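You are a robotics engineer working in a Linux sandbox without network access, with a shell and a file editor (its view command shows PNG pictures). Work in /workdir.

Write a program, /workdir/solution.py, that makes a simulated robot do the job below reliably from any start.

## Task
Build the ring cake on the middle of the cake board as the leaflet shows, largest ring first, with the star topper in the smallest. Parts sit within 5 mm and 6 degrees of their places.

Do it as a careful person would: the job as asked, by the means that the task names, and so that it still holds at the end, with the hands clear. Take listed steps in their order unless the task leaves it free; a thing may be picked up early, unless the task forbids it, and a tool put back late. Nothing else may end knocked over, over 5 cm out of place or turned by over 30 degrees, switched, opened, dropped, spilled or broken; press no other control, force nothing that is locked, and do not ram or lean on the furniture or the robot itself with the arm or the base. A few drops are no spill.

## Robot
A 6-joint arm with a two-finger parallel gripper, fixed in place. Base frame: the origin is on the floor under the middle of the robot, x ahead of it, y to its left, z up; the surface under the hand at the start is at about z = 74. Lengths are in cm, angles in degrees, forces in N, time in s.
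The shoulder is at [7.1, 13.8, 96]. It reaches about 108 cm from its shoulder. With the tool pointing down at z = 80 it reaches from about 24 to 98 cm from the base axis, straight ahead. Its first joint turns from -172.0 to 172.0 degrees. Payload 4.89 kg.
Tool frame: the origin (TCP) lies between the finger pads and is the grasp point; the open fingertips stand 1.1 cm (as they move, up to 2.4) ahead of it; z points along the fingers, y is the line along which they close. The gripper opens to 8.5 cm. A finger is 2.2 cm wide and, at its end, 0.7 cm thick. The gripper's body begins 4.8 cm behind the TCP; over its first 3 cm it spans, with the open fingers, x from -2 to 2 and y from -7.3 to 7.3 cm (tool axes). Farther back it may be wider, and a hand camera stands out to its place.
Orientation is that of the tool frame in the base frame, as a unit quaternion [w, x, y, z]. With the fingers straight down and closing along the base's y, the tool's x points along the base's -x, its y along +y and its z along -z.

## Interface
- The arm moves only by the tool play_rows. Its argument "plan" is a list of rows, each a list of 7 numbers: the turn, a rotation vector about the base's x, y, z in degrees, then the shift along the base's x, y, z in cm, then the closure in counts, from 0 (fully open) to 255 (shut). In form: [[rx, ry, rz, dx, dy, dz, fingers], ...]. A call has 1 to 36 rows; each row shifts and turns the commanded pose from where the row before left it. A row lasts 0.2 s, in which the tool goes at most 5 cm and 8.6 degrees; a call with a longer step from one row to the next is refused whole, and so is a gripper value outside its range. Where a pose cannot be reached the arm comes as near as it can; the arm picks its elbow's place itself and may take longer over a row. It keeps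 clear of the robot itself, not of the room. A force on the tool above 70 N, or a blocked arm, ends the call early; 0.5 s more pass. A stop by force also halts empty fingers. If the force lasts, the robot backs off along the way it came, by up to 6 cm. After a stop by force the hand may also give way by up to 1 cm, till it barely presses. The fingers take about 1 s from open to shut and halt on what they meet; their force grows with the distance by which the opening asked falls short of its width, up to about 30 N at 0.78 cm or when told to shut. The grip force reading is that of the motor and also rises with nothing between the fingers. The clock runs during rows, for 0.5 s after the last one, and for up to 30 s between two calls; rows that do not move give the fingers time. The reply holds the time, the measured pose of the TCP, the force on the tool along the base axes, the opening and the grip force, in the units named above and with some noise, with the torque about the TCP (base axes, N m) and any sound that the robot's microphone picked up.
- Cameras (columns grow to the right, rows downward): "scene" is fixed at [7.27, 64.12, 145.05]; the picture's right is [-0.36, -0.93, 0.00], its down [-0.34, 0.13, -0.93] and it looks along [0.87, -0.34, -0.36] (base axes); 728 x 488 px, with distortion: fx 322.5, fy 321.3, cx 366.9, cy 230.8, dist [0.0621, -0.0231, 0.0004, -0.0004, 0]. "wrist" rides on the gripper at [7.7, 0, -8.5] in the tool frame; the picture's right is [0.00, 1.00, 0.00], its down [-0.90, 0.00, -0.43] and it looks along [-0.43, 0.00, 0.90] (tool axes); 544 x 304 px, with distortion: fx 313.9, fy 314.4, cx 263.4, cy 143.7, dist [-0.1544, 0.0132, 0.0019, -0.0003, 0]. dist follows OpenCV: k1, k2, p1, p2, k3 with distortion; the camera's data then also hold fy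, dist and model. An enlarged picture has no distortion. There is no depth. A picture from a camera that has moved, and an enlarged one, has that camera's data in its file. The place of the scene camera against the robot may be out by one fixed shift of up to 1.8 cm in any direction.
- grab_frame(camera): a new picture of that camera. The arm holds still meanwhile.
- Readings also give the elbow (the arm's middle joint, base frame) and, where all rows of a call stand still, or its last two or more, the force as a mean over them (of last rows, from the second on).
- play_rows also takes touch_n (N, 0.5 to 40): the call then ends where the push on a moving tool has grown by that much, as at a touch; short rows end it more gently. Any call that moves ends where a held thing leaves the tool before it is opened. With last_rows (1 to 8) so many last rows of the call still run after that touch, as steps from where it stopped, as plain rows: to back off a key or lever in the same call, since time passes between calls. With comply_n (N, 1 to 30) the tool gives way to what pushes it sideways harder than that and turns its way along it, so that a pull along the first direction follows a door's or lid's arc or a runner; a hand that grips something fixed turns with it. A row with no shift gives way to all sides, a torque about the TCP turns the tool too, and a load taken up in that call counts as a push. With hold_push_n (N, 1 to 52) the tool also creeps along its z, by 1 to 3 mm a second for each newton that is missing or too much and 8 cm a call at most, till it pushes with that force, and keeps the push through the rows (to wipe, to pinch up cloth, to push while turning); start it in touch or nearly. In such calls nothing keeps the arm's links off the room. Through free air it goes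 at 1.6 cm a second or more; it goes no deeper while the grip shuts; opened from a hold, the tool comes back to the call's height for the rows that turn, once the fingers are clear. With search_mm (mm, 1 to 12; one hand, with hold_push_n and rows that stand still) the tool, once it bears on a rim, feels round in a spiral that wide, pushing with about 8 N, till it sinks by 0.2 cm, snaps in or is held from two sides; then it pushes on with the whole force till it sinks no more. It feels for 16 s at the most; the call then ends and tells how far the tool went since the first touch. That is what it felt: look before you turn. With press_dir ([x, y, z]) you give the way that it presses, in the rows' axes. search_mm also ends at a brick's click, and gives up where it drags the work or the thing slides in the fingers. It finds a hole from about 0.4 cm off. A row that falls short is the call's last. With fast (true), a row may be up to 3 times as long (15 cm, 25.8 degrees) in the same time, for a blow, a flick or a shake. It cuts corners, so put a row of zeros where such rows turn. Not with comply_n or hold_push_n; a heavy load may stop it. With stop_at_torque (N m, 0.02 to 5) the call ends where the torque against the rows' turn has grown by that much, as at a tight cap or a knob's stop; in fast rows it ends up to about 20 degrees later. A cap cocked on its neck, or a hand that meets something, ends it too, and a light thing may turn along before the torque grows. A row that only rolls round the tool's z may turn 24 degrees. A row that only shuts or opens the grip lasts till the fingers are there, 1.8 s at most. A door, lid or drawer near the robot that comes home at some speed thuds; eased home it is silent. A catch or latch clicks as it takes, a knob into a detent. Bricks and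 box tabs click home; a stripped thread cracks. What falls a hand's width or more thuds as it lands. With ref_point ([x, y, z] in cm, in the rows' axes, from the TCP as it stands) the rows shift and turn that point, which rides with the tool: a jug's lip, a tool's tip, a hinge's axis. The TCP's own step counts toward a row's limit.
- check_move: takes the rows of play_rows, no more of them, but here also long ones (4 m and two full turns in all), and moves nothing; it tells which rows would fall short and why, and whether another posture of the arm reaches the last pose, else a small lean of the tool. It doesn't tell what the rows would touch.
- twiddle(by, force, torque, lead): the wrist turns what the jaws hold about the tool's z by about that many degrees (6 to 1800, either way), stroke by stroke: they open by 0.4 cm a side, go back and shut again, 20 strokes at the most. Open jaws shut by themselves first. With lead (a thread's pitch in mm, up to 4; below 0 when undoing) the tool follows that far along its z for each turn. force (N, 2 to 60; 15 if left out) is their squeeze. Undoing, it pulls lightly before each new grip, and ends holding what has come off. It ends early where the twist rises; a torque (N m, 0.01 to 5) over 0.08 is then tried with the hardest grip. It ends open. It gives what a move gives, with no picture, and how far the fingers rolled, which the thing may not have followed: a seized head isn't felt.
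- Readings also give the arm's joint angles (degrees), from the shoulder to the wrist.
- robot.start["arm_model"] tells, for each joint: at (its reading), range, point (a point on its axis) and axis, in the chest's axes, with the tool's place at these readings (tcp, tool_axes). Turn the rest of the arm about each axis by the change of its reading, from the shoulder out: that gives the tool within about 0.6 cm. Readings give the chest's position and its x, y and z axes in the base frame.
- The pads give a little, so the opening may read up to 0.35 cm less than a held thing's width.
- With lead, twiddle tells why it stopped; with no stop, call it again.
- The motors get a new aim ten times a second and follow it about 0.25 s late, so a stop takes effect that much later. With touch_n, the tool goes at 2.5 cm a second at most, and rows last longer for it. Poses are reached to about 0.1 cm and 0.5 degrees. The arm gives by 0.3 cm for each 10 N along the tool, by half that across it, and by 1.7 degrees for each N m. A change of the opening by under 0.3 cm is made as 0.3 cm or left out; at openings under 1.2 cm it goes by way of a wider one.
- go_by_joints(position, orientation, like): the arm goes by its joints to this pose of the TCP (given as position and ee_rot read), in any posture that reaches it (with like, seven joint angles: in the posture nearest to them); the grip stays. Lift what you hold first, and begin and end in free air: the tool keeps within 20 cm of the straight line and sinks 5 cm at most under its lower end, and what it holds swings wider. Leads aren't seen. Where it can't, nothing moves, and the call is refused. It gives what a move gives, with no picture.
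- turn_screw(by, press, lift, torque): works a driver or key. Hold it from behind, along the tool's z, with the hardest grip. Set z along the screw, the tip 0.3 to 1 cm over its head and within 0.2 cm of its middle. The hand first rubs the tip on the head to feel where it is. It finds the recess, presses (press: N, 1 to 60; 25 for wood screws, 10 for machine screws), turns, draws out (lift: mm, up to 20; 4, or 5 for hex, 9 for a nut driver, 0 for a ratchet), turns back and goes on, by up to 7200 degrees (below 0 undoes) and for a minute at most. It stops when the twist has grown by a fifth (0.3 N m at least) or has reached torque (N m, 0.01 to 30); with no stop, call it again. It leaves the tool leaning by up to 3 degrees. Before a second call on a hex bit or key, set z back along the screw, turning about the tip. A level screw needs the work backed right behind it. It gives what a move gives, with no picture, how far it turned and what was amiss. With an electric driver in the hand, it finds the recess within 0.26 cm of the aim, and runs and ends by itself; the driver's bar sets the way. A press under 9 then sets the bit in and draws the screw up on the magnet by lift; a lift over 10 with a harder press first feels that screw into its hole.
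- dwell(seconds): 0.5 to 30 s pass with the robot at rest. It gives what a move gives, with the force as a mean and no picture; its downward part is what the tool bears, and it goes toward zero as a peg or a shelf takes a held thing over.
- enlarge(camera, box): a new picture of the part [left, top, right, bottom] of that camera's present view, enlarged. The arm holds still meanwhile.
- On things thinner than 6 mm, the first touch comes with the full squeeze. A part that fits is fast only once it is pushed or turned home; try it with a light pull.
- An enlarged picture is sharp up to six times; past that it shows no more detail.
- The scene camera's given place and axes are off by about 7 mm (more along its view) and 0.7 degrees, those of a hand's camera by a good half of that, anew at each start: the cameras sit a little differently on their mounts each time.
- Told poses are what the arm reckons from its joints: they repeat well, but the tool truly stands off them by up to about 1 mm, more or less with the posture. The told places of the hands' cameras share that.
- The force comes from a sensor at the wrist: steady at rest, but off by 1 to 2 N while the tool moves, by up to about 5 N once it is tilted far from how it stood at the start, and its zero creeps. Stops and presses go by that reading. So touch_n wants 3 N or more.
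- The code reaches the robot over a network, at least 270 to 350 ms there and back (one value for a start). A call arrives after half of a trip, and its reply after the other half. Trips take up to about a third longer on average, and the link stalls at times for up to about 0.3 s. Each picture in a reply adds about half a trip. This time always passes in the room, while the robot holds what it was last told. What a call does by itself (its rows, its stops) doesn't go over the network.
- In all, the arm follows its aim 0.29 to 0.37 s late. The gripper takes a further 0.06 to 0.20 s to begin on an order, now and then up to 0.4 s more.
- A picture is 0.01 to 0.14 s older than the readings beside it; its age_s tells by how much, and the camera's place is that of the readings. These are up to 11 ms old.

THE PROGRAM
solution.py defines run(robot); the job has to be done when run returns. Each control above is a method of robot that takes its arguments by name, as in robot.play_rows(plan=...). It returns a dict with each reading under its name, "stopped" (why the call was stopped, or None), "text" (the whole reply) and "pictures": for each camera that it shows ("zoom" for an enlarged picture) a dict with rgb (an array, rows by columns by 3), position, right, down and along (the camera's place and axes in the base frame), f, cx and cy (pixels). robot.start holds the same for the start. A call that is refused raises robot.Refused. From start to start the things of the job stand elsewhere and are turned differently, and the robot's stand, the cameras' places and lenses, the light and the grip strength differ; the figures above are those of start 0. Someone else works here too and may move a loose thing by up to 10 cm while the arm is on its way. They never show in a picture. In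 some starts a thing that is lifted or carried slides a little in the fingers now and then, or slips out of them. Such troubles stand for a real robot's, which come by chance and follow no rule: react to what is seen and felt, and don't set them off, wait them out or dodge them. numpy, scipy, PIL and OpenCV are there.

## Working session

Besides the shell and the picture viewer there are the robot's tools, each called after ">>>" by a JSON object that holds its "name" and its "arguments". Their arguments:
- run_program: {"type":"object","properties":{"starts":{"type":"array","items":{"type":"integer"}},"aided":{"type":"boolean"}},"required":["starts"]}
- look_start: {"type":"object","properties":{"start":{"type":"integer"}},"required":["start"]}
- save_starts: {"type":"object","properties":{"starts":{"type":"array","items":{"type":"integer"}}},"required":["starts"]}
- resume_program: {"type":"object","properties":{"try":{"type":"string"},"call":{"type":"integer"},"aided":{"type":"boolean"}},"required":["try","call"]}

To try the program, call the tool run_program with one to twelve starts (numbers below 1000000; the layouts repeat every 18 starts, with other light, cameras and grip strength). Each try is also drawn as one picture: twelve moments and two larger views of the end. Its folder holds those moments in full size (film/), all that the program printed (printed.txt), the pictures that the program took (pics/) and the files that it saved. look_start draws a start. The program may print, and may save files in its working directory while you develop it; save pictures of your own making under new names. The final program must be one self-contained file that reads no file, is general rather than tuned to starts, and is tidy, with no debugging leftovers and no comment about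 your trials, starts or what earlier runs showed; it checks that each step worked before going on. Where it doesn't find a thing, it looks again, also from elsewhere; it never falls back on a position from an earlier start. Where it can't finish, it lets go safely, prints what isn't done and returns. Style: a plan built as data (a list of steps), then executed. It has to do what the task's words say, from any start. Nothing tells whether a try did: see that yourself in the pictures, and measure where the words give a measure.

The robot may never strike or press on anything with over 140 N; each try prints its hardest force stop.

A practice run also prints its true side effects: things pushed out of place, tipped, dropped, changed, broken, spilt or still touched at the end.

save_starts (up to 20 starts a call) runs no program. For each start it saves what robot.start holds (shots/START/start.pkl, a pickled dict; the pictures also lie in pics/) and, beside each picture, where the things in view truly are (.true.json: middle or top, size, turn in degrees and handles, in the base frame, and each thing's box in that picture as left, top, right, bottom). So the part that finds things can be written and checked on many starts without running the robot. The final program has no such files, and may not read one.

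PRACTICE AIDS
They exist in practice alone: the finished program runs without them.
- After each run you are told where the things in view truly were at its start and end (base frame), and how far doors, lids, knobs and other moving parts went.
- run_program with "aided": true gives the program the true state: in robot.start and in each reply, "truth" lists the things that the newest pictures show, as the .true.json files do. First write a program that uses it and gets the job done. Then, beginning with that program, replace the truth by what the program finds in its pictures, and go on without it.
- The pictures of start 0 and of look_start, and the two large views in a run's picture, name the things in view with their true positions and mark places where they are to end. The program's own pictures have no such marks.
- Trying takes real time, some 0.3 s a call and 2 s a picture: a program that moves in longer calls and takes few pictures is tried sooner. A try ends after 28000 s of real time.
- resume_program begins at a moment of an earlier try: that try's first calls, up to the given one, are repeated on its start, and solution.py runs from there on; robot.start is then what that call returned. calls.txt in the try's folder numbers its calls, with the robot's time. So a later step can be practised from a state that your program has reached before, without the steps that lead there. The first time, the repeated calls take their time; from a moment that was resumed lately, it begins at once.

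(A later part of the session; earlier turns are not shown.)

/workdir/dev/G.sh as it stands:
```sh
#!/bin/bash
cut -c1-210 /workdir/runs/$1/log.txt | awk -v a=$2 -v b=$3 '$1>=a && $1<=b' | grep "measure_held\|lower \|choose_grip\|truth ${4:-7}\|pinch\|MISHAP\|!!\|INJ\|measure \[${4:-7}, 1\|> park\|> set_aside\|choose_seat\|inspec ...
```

>>> {"name": "run_program", "arguments": {"starts": [61,62,63,65,66,69], "aided": true}}

```text
start 61: the program ran to its end; ended at 1743 s after 878 calls; force stops 0; side effects: none; picture: runs/034_start61/film.png
truly, at the start (base frame, cm): cake board middle [79.1, -17.2, 74.6], turned -97.0 degrees; almond ring middle [79.9, 1.0, 74.7], turned 6.0 degrees; almond ring middle [80.5, -37.3, 74.7], turned 24.0 degrees; almond ring middle [59.2, -38.5, 74.7], turned 56.0 degrees; almond ring middle [63.0, -1.5, 74.7], turned 93.0 degrees; almond ring middle [60.8, -21.6, 74.7], turned 125.0 degrees; almond ring middle [60.0, 10.4, 74.7], turned 159.0 degrees; almond ring middle [57.0, -11.5, 74.7], turned -174.0 degrees; star topper middle [67.3, -52.6, 78.0], turned -97.0 degrees
truly, at the end (base frame, cm): cake board middle [79.1, -17.2, 74.6], turned -97.0 degrees; almond ring middle [79.0, -17.3, 75.9], turned 7.0 degrees; almond ring middle [79.0, -17.2, 77.4], turned 26.0 degrees; almond ring middle [79.2, -17.2, 78.9], turned 73.0 degrees; almond ring middle [79.2, -17.2, 80.4], turned 64.0 degrees; almond ring middle [79.1, -17.3, 81.9], turned 130.0 degrees; almond ring middle [79.1, -17.1, 83.4], turned 160.0 degrees; almond ring middle [79.1, -17.3, 84.9], turned -174.0 degrees; star topper middle [79.1, -17.3, 88.5], turned -90.0 degrees; topper rest middle [69.5, -45.2, 74.8], turned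 0.0 degrees
truly, parts that move: brown carton right bottom flap turns from 90 (shut) to 0 (open) degrees: -0 at the start, -0 to -0 on the way, -0 at the end; brown carton right wall turns from 90 (shut) to 0 (open) degrees: 2 at the start, 2 to 2 on the way, 2 at the end; brown carton right top flap turns from 90 (shut) to 0 (open) degrees: -0 at the start, -0 to -0 on the way, -0 at the end; brown carton back top flap turns from 90 (shut) to 0 (open) degrees: 0 at the start, 0 to 0 on the way, 0 at the end; brown carton back bottom flap turns from 90 (shut) to 0 (open) degrees: 0 at the start, 0 to 0 on the way, 0 at the end; brown carton back wall turns from 90 (shut) to 0 (open) degrees: 178 at the start, 178 to 178 on the way, 178 at the end
The ring cake is built.
takes 17 ['SWEEP 1:r0t0 2:r6t37 3:r12t21 4:r1t34', 'inspect_cake@261:a part has left the stack', 'play@496:stopped in row 5: the held thing left th'] 1666s

start 62: the program ran to its end; ended at 2371 s after 1105 calls; force stops 0; side effects: none; picture: runs/034_start62/film.png
truly, at the start (base frame, cm): cake board middle [77.9, -22.2, 74.6], turned -86.0 degrees; almond ring middle [79.7, -4.7, 74.7], turned 0.0 degrees; almond ring middle [82.0, -43.1, 74.7], turned -8.0 degrees; almond ring middle [63.0, -40.5, 74.7], turned 62.0 degrees; almond ring middle [59.5, -7.1, 74.7], turned 92.0 degrees; almond ring middle [58.0, -26.0, 74.7], turned 124.0 degrees; almond ring middle [61.8, 5.0, 74.7], turned 139.0 degrees; almond ring middle [54.9, -16.4, 74.7], turned -178.0 degrees; star topper middle [62.3, -58.2, 78.0], turned -94.0 degrees; red tape gun middle [70.4, 20.0, 76.9], turned 0.0 degrees; leaflet middle [102.8, -16.1, 87.3], turned -88.0 degrees
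truly, at the end (base frame, cm): cake board middle [77.9, -22.2, 74.6], turned -86.0 degrees; almond ring middle [77.8, -22.2, 75.9], turned 0.0 degrees; almond ring middle [78.0, -22.3, 77.4], turned -8.0 degrees; almond ring middle [77.9, -22.2, 78.9], turned 53.0 degrees; almond ring middle [77.9, -22.2, 80.4], turned 84.0 degrees; almond ring middle [77.9, -22.2, 81.9], turned 133.0 degrees; almond ring middle [78.0, -21.7, 75.9], turned -101.0 degrees; almond ring middle [54.9, -16.4, 74.7], turned -178.0 degrees; star topper middle [62.3, -58.2, 78.0], turned -94.0 degrees; leaflet middle [102.8, -16.1, 87.3], turned -88.0 degrees
truly, parts that move: brown carton right wall turns from 90 (shut) to 0 (open) degrees: 2 at the start, 2 to 2 on the way, 2 at the end; brown carton right bottom flap turns from 90 (shut) to 0 (open) degrees: -0 at the start, -0 to -0 on the way, -0 at the end; brown carton back top flap turns from 90 (shut) to 0 (open) degrees: 0 at the start, 0 to 0 on the way, 0 at the end; brown carton back wall turns from 90 (shut) to 0 (open) degrees: 178 at the start, 178 to 178 on the way, 178 at the end; brown carton back bottom flap turns from 90 (shut) to 0 (open) degrees: 0 at the start, 0 to 0 on the way, 0 at the end; brown carton right top flap turns from 90 (shut) to 0 (open) degrees: -0 at the start, -0 to -0 on the way, -0 at the end
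Could not stack ring 6: the part is not to be seen. Not done: stack ring 6; stack ring 7; set the star topper; take the hand away.
takes 11 ['play@254:stopped in row 4: the held thing left th', 'SWEEP 2:r7t35 3:r12t23 4:r20t13 5:r1t76', 'inspect_cake@369:a part has left the stack', 'build[5]@481:the part is not to be seen', 'build[5]@577:the part is not to be seen', 'build[5]@673:the part is not to be seen', 'build[5]@753:the part is not to be seen', 'build[5]@1003:the part is not to be seen', 'build[5]@1051:the part is not to be seen', 'build[5]@1099:the part is not to be seen'] 2554s

start 63: the program ran to its end; ended at 1827 s after 929 calls; force stops 0; side effects: none; picture: runs/034_start63/film.png
truly, at the start (base frame, cm): cake board middle [80.4, -12.5, 74.6], turned -91.0 degrees; almond ring middle [87.8, 6.1, 74.7], turned -18.0 degrees; almond ring middle [83.6, -32.0, 74.7], turned 30.0 degrees; almond ring middle [66.2, -30.8, 74.7], turned 86.0 degrees; almond ring middle [68.0, 3.5, 74.7], turned 93.0 degrees; almond ring middle [64.4, -16.7, 74.7], turned 122.0 degrees; almond ring middle [63.7, 14.6, 74.7], turned 137.0 degrees; almond ring middle [66.5, -6.2, 74.7], turned -166.0 degrees; star topper middle [77.4, -48.9, 78.0], turned 59.0 degrees
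truly, at the end (base frame, cm): cake board middle [80.4, -12.5, 74.6], turned -91.0 degrees; almond ring middle [80.3, -12.5, 75.9], turned -17.0 degrees; almond ring middle [69.4, -28.0, 74.7], turned 31.0 degrees; almond ring middle [76.9, 5.3, 74.7], turned 66.0 degrees; almond ring middle [94.6, -7.3, 74.7], turned 85.0 degrees; almond ring middle [80.4, -12.5, 75.9], turned 118.0 degrees; almond ring middle [63.7, 14.6, 74.7], turned 137.0 degrees; almond ring middle [66.5, -6.2, 74.7], turned -166.0 degrees; star topper middle [77.4, -48.9, 78.0], turned 59.0 degrees
truly, parts that move: brown carton right wall turns from 90 (shut) to 0 (open) degrees: 2 at the start, 2 to 2 on the way, 2 at the end; brown carton right bottom flap turns from 90 (shut) to 0 (open) degrees: -0 at the start, -0 to -0 on the way, -0 at the end; brown carton right top flap turns from 90 (shut) to 0 (open) degrees: -0 at the start, -0 to -0 on the way, -0 at the end; brown carton back wall turns from 90 (shut) to 0 (open) degrees: 178 at the start, 178 to 178 on the way, 178 at the end
Could not stack ring 5: there is no room or reach for the hand. Not done: stack ring 5; stack ring 6; stack ring 7; set the star topper; take the hand away.
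takes 9 ['SWEEP 1:r0t0 2:r6t38 3:r15t0 4:r0t0', 'inspect_cake@290:a part has left the stack', 'play@379:stopped in row 5: the held thing left th', 'play@471:stopped in row 10: the held thing left t', 'set_aside[4]@683:there is no room or reach for the hand', 'set_aside[4]@731:there is no room or reach for the hand', 'set_aside[4]@779:there is no room or reach for the hand', 'set_aside[4]@827:there is no room or reach for the hand', 'set_aside[4]@875:there is no room or reach for the hand', 'set_aside[4]@923:there is no room or reach for the hand'] 1772s

start 65: the program ran to its end; ended at 2009 s after 1003 calls; force stops 0; side effects: none; picture: runs/034_start65/film.png
truly, at the start (base frame, cm): cake board middle [40.3, -51.6, 74.6], turned -135.0 degrees; almond ring middle [56.9, -41.6, 74.7], turned -43.0 degrees; almond ring middle [33.1, -73.8, 74.7], turned 8.0 degrees; almond ring middle [21.3, -56.0, 74.7], turned 32.0 degrees; almond ring middle [42.9, -31.5, 74.7], turned 45.0 degrees; almond ring middle [26.2, -41.7, 74.7], turned 79.0 degrees; almond ring middle [50.6, -22.5, 74.7], turned 122.0 degrees; almond ring middle [34.6, -36.6, 74.7], turned 141.0 degrees; star topper middle [23.5, -82.2, 78.0], turned -3.0 degrees; topper rest middle [17.2, -67.0, 74.8], turned -45.0 degrees
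truly, at the end (base frame, cm): cake board middle [40.3, -51.6, 74.6], turned -135.0 degrees; almond ring middle [40.3, -51.6, 75.9], turned -42.0 degrees; almond ring middle [21.8, -55.1, 74.7], turned 6.0 degrees; almond ring middle [35.7, -69.4, 74.7], turned 38.0 degrees; almond ring middle [52.2, -56.8, 74.7], turned 51.0 degrees; almond ring middle [40.5, -51.5, 75.9], turned 76.0 degrees; almond ring middle [50.6, -22.5, 74.7], turned 122.0 degrees; almond ring middle [34.6, -36.6, 74.7], turned 141.0 degrees; star topper middle [23.5, -82.2, 78.0], turned -3.0 degrees; leaflet middle [67.9, -62.8, 87.3], turned -144.0 degrees
truly, parts that move: brown carton right bottom flap turns from 90 (shut) to 0 (open) degrees: -0 at the start, -0 to -0 on the way, -0 at the end; brown carton right wall turns from 90 (shut) to 0 (open) degrees: 2 at the start, 2 to 2 on the way, 2 at the end; brown carton right top flap turns from 90 (shut) to 0 (open) degrees: -0 at the start, -0 to -0 on the way, -0 at the end
Could not stack ring 5: there is no room or reach for the hand. Not done: stack ring 5; stack ring 6; stack ring 7; set the star topper; take the hand away.
takes 11 ['SWEEP 1:r0t0 2:r8t31 3:r13t25 4:r0t0', 'inspect_cake@411:a part has left the stack', 'play@488:stopped in row 3: the held thing left th', 'set_aside[4]@709:there is no room or reach for the hand', 'set_aside[4]@757:there is no room or reach for the hand', 'set_aside[4]@805:there is no room or reach for the hand', 'set_aside[4]@853:there is no room or reach for the hand', 'set_aside[4]@901:there is no room or reach for the hand', 'set_aside[4]@949:there is no room or reach for the hand', 'set_aside[4]@997:there is no room or reach for the hand'] 2068s

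start 66: the program ran to its end; ended at 3458 s after 1621 calls; force stops 0; side effects: rc ring2 is still touched; picture: runs/034_start66/film.png
truly, at the start (base frame, cm): cake board middle [82.3, -16.9, 74.6], turned -90.0 degrees; almond ring middle [86.9, 5.3, 74.7], turned 1.0 degrees; almond ring middle [85.9, -39.6, 74.7], turned 24.0 degrees; almond ring middle [64.9, -35.0, 74.7], turned 71.0 degrees; almond ring middle [66.6, -2.5, 74.7], turned 0.0 degrees; almond ring middle [63.0, -21.0, 74.7], turned 124.0 degrees; almond ring middle [70.8, 11.8, 74.7], turned 153.0 degrees; almond ring middle [62.0, -11.5, 74.7], turned -174.0 degrees; star topper middle [66.0, -48.4, 78.0], turned 133.0 degrees; red tape gun middle [75.4, 25.0, 76.9], turned 0.0 degrees
truly, at the end (base frame, cm): cake board middle [82.2, -16.9, 74.6], turned -91.0 degrees; almond ring middle [82.3, -17.1, 75.9], turned 89.0 degrees; almond ring middle [82.3, -16.8, 77.5], turned -14.0 degrees; almond ring middle [67.0, -20.4, 77.3], turned 72.0 degrees; almond ring middle [74.1, -32.7, 74.7], turned -2.0 degrees; almond ring middle [80.6, 1.6, 74.8], turned 158.0 degrees; almond ring middle [97.2, -21.5, 74.7], turned -15.0 degrees; almond ring middle [62.2, -33.2, 74.7], turned -9.0 degrees; star topper middle [66.0, -48.4, 78.0], turned 133.0 degrees; topper rest middle [74.5, -45.2, 74.8], turned 0.0 degrees; leaflet middle [110.0, -21.3, 87.3], turned -90.0 degrees; red tape gun middle [75.4, 25.0, 76.9], turned 0.0 degrees
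truly, parts that move: brown carton right bottom flap turns from 90 (shut) to 0 (open) degrees: -0 at the start, -0 to -0 on the way, -0 at the end; brown carton back wall turns from 90 (shut) to 0 (open) degrees: 178 at the start, 178 to 178 on the way, 178 at the end; brown carton back bottom flap turns from 90 (shut) to 0 (open) degrees: 0 at the start, 0 to 0 on the way, 0 at the end; brown carton back top flap turns from 90 (shut) to 0 (open) degrees: 0 at the start, 0 to 0 on the way, 0 at the end; brown carton right wall turns from 90 (shut) to 0 (open) degrees: 2 at the start, 2 to 2 on the way, 2 at the end; brown carton right top flap turns from 90 (shut) to 0 (open) degrees: -0 at the start, -0 to -0 on the way, -0 at the end
ly = self.robot.play_rows(plan=plan, **guard)
  File "solution.py", line 1445, in call
    if time.time() - _T0 > 3600: raise RuntimeError('dev time cap')
                                 ^^^^^^^^^^^^^^^^^^^^^^^^^^^^^^^^^^
RuntimeError: dev time cap

takes 26 ['SWEEP 3:r0t0 4:r7t82 5:r15t180 6:r2t129', 'inspect_cake@340:a part has left the stack', 'play@893:stopped in row 13: the held thing left t', 'inspect_cake@944:a part has left the stack', 'play@1038:stopped in row 4: the held thing left th', 'play@1131:stopped in row 17: the held thing left t', 'check_hold@1134:the part slipped out of the fingers', 'take[0]@1295:a finger touched something on its way in', 'bring_near[0]@1374:the part is not to be seen in the finger'] 3600s

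start 69: the program ran to its end; ended at 2500 s after 1127 calls; force stops 0; side effects: none; picture: runs/034_start69/film.png
truly, at the start (base frame, cm): cake board middle [85.1, -11.6, 74.6], turned -91.0 degrees; almond ring middle [89.9, 7.8, 74.7], turned -9.0 degrees; almond ring middle [90.4, -31.9, 74.7], turned 43.0 degrees; almond ring middle [70.9, -32.1, 74.7], turned 83.0 degrees; almond ring middle [73.0, 3.5, 74.7], turned 93.0 degrees; almond ring middle [67.8, -17.9, 74.7], turned 119.0 degrees; almond ring middle [76.2, 13.8, 74.7], turned 167.0 degrees; almond ring middle [69.0, -7.5, 74.7], turned 174.0 degrees; star topper middle [77.6, -46.0, 78.0], turned 7.0 degrees
truly, at the end (base frame, cm): cake board middle [84.6, -16.9, 74.6], turned -92.0 degrees; almond ring middle [84.6, -16.9, 75.9], turned -9.0 degrees; almond ring middle [84.7, -16.9, 77.4], turned 43.0 degrees; almond ring middle [84.7, -16.9, 78.9], turned 82.0 degrees; almond ring middle [86.2, -17.4, 80.4], turned 105.0 degrees; almond ring middle [88.3, -17.6, 81.9], turned 141.0 degrees; almond ring middle [88.2, -17.6, 83.4], turned -170.0 degrees; almond ring middle [79.0, -13.8, 77.8], turned -172.0 degrees; star topper middle [77.6, -46.0, 78.0], turned 7.0 degrees; topper rest middle [79.5, -40.2, 74.8], turned 0.0 degrees; leaflet middle [110.7, -17.2, 87.3], turned -88.0 degrees
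truly, parts that move: brown carton back wall turns from 90 (shut) to 0 (open) degrees: 178 at the start, 178 to 178 on the way, 178 at the end; brown carton back bottom flap turns from 90 (shut) to 0 (open) degrees: 0 at the start, 0 to 0 on the way, 0 at the end; brown carton back top flap turns from 90 (shut) to 0 (open) degrees: 0 at the start, 0 to 0 on the way, 0 at the end; brown carton right wall turns from 90 (shut) to 0 (open) degrees: 2 at the start, 2 to 2 on the way, 2 at the end; brown carton right top flap turns from 90 (shut) to 0 (open) degrees: -0 at the start, -0 to -0 on the way, -0 at the end
Could not stack ring 7: the part is not to be seen. Not done: stack ring 7; set the star topper; take the hand away.
takes 7 ['calibrate@22:the board was not seen to stay in place', 'SWEEP 3:r2t0 4:r4t0 5:r4t0 6:r6t66', 'inspect_cake@369:a part has left the stack', 'inspect_cake@449:a part has left the stack', 'build[6]@545:the part is not to be seen', 'build[6]@641:the part is not to be seen', 'build[6]@737:the part is not to be seen', 'build[6]@833:the part is not to be seen', 'build[6]@929:the part is not to be seen', 'build[6]@1025:the part is not to be seen', 'build[6]@1121:the part is not to be seen'] 2769s
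```

```bash
cd /workdir && cut -c1-200 runs/034_start69/log.txt | awk '$1>=295 && $1<=545' | grep "measure \[[0-6], 1.0\|> search \[[0-6]\|MISHAP\|truth [3-6]\|> survey" | sed -E 's/ +/ /g; s/^ ?([0-9]+) [0-9]+/\1/; s/([0-9]\.[0-9]{2})[0-9]+/\1/g' | cut -c1-100 | head -50
```

```text
300 measure [5, 1.0] -> (P([ 84.74 -17.01 83.41] y-0 t0.2), 0.24) 
310 truth 6 [69.0, -7.5, 74.8] yaw 174.0 tilt 0
311 truth 6 [69.1, -7.5, 77.2] yaw 174.0 tilt 0
312 truth 6 [73.4, -10.1, 77.2] yaw 174.0 tilt 0
314 truth 6 [73.4, -10.1, 82.2] yaw 174.0 tilt 0
315 truth 3 [86.2, -17.4, 80.4] yaw 105.0 tilt 0
315 truth 4 [88.3, -17.6, 81.9] yaw 141.0 tilt 0
315 truth 5 [88.2, -17.6, 83.4] yaw -170.0 tilt 0
315 truth 6 [79.0, -13.8, 77.8] yaw -172.0 tilt 66
324 > survey []
346 > search [6, 15]
362 measure [6, 1.0] -> (P([ 88.32 -17.63 83.43] y100 t0.0), 0.17) 
369 MISHAP in inspect_cake: a part has left the stack
372 > survey []
394 > search [6, -15]
410 measure [4, 1.0] -> (P([ 88.36 -17.7 81.92] y80 t0.2), 0.14) 
410 measure [5, 1.0] -> (P([ 88.21 -17.63 83.36] y60 t0.0), 0.22) 
410 measure [6, 1.0] -> (P([ 88.28 -17.65 83.44] y160 t0.0), 0.17) 
410 > search [5, -15]
426 measure [4, 1.0] -> (P([ 87.59 -17.84 82.76] y-96 t20.2), 0.17) 
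426 measure [5, 1.0] -> (P([ 88.25 -17.65 83.37] y140 t0.0), 0.23) 
426 measure [6, 1.0] -> (P([ 88.26 -17.64 83.43] y160 t0.1), 0.18) 
426 > search [4, -15]
442 measure [4, 1.0] -> (P([ 87.59 -17.87 82.75] y-61 t19.5), 0.16) 
442 measure [5, 1.0] -> (P([ 88.23 -17.65 83.37] y40 t0.0), 0.22) 
442 measure [6, 1.0] -> (P([ 88.35 -17.73 83.43] y60 t0.1), 0.15) 
449 measure [3, 1.0] -> (P([ 86.32 -17.39 80.37] y-0 t0.1), 0.07) 
449 MISHAP in inspect_cake: a part has left the stack
452 > survey []
474 > search [6, 0]
490 measure [3, 1.0] -> (P([ 86.38 -17.38 80.41] y-120 t0.2), 0.16) 
490 measure [4, 1.0] -> (P([ 88.45 -17.68 81.89] y80 t0.1), 0.15) 
490 measure [5, 1.0] -> (P([ 88.21 -17.66 83.34] y120 t0.0), 0.22) 
490 measure [6, 1.0] -> (P([ 88.25 -17.67 83.43] y-0 t0.0), 0.19) 
490 > search [5, 0]
506 measure [3, 1.0] -> (P([ 86.44 -17.37 80.38] y-120 t0.1), 0.16) 
506 measure [4, 1.0] -> (P([ 88.3 -17.65 81.93] y80 t0.1), 0.10) 
506 measure [5, 1.0] -> (P([ 88.23 -17.66 83.37] y-60 t0.0), 0.22) 
506 measure [6, 1.0] -> (P([ 88.26 -17.65 83.43] y80 t0.1), 0.20) 
506 > search [4, 0]
522 measure [3, 1.0] -> (P([ 86.4 -17.38 80.41] y-120 t0.1), 0.18) 
522 measure [4, 1.0] -> (P([ 88.37 -17.62 81.91] y60 t0.1), 0.12) 
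522 measure [5, 1.0] -> (P([ 88.23 -17.67 83.36] y80 t0.0), 0.22) 
522 measure [6, 1.0] -> (P([ 88.19 -17.66 83.43] y0 t0.0), 0.19) 
522 > search [3, 0]
538 measure [3, 1.0] -> (P([ 86.38 -17.4 80.4 ] y-100 t0.1), 0.16) 
538 measure [4, 1.0] -> (P([ 88.42 -17.74 81.93] y80 t0.1), 0.12) 
538 measure [5, 1.0] -> (P([ 88.23 -17.66 83.35] y80 t0.0), 0.22) 
538 measure [6, 1.0] -> (P([ 88.25 -17.68 83.43] y0 t0.0), 0.18) 
545 MISHAP in build: the part is not to be seen
```

```bash
cd /workdir; ls; cat dev/build.sh; wc -l src/*.py; ls -d runs/* 2>/dev/null | tail -5
```

```text
__pycache__
dev
overview.py
pics
runs
shots
solution.py
src
start0
#!/bin/sh
cd /workdir
cat src/a_model.py src/b_vision.py src/c_arm.py src/d_job.py > dev/core.py
if [ "$1" = final ]; then cp dev/core.py solution.py; else cat dev/core.py dev/tail.py $1 > solution.py; fi
python -m py_compile solution.py && wc -l solution.py
  170 src/a_model.py
  457 src/b_vision.py
  148 src/c_arm.py
  655 src/d_job.py
 1430 total
runs/034_start62
runs/034_start63
runs/034_start65
runs/034_start66
runs/034_start69
```

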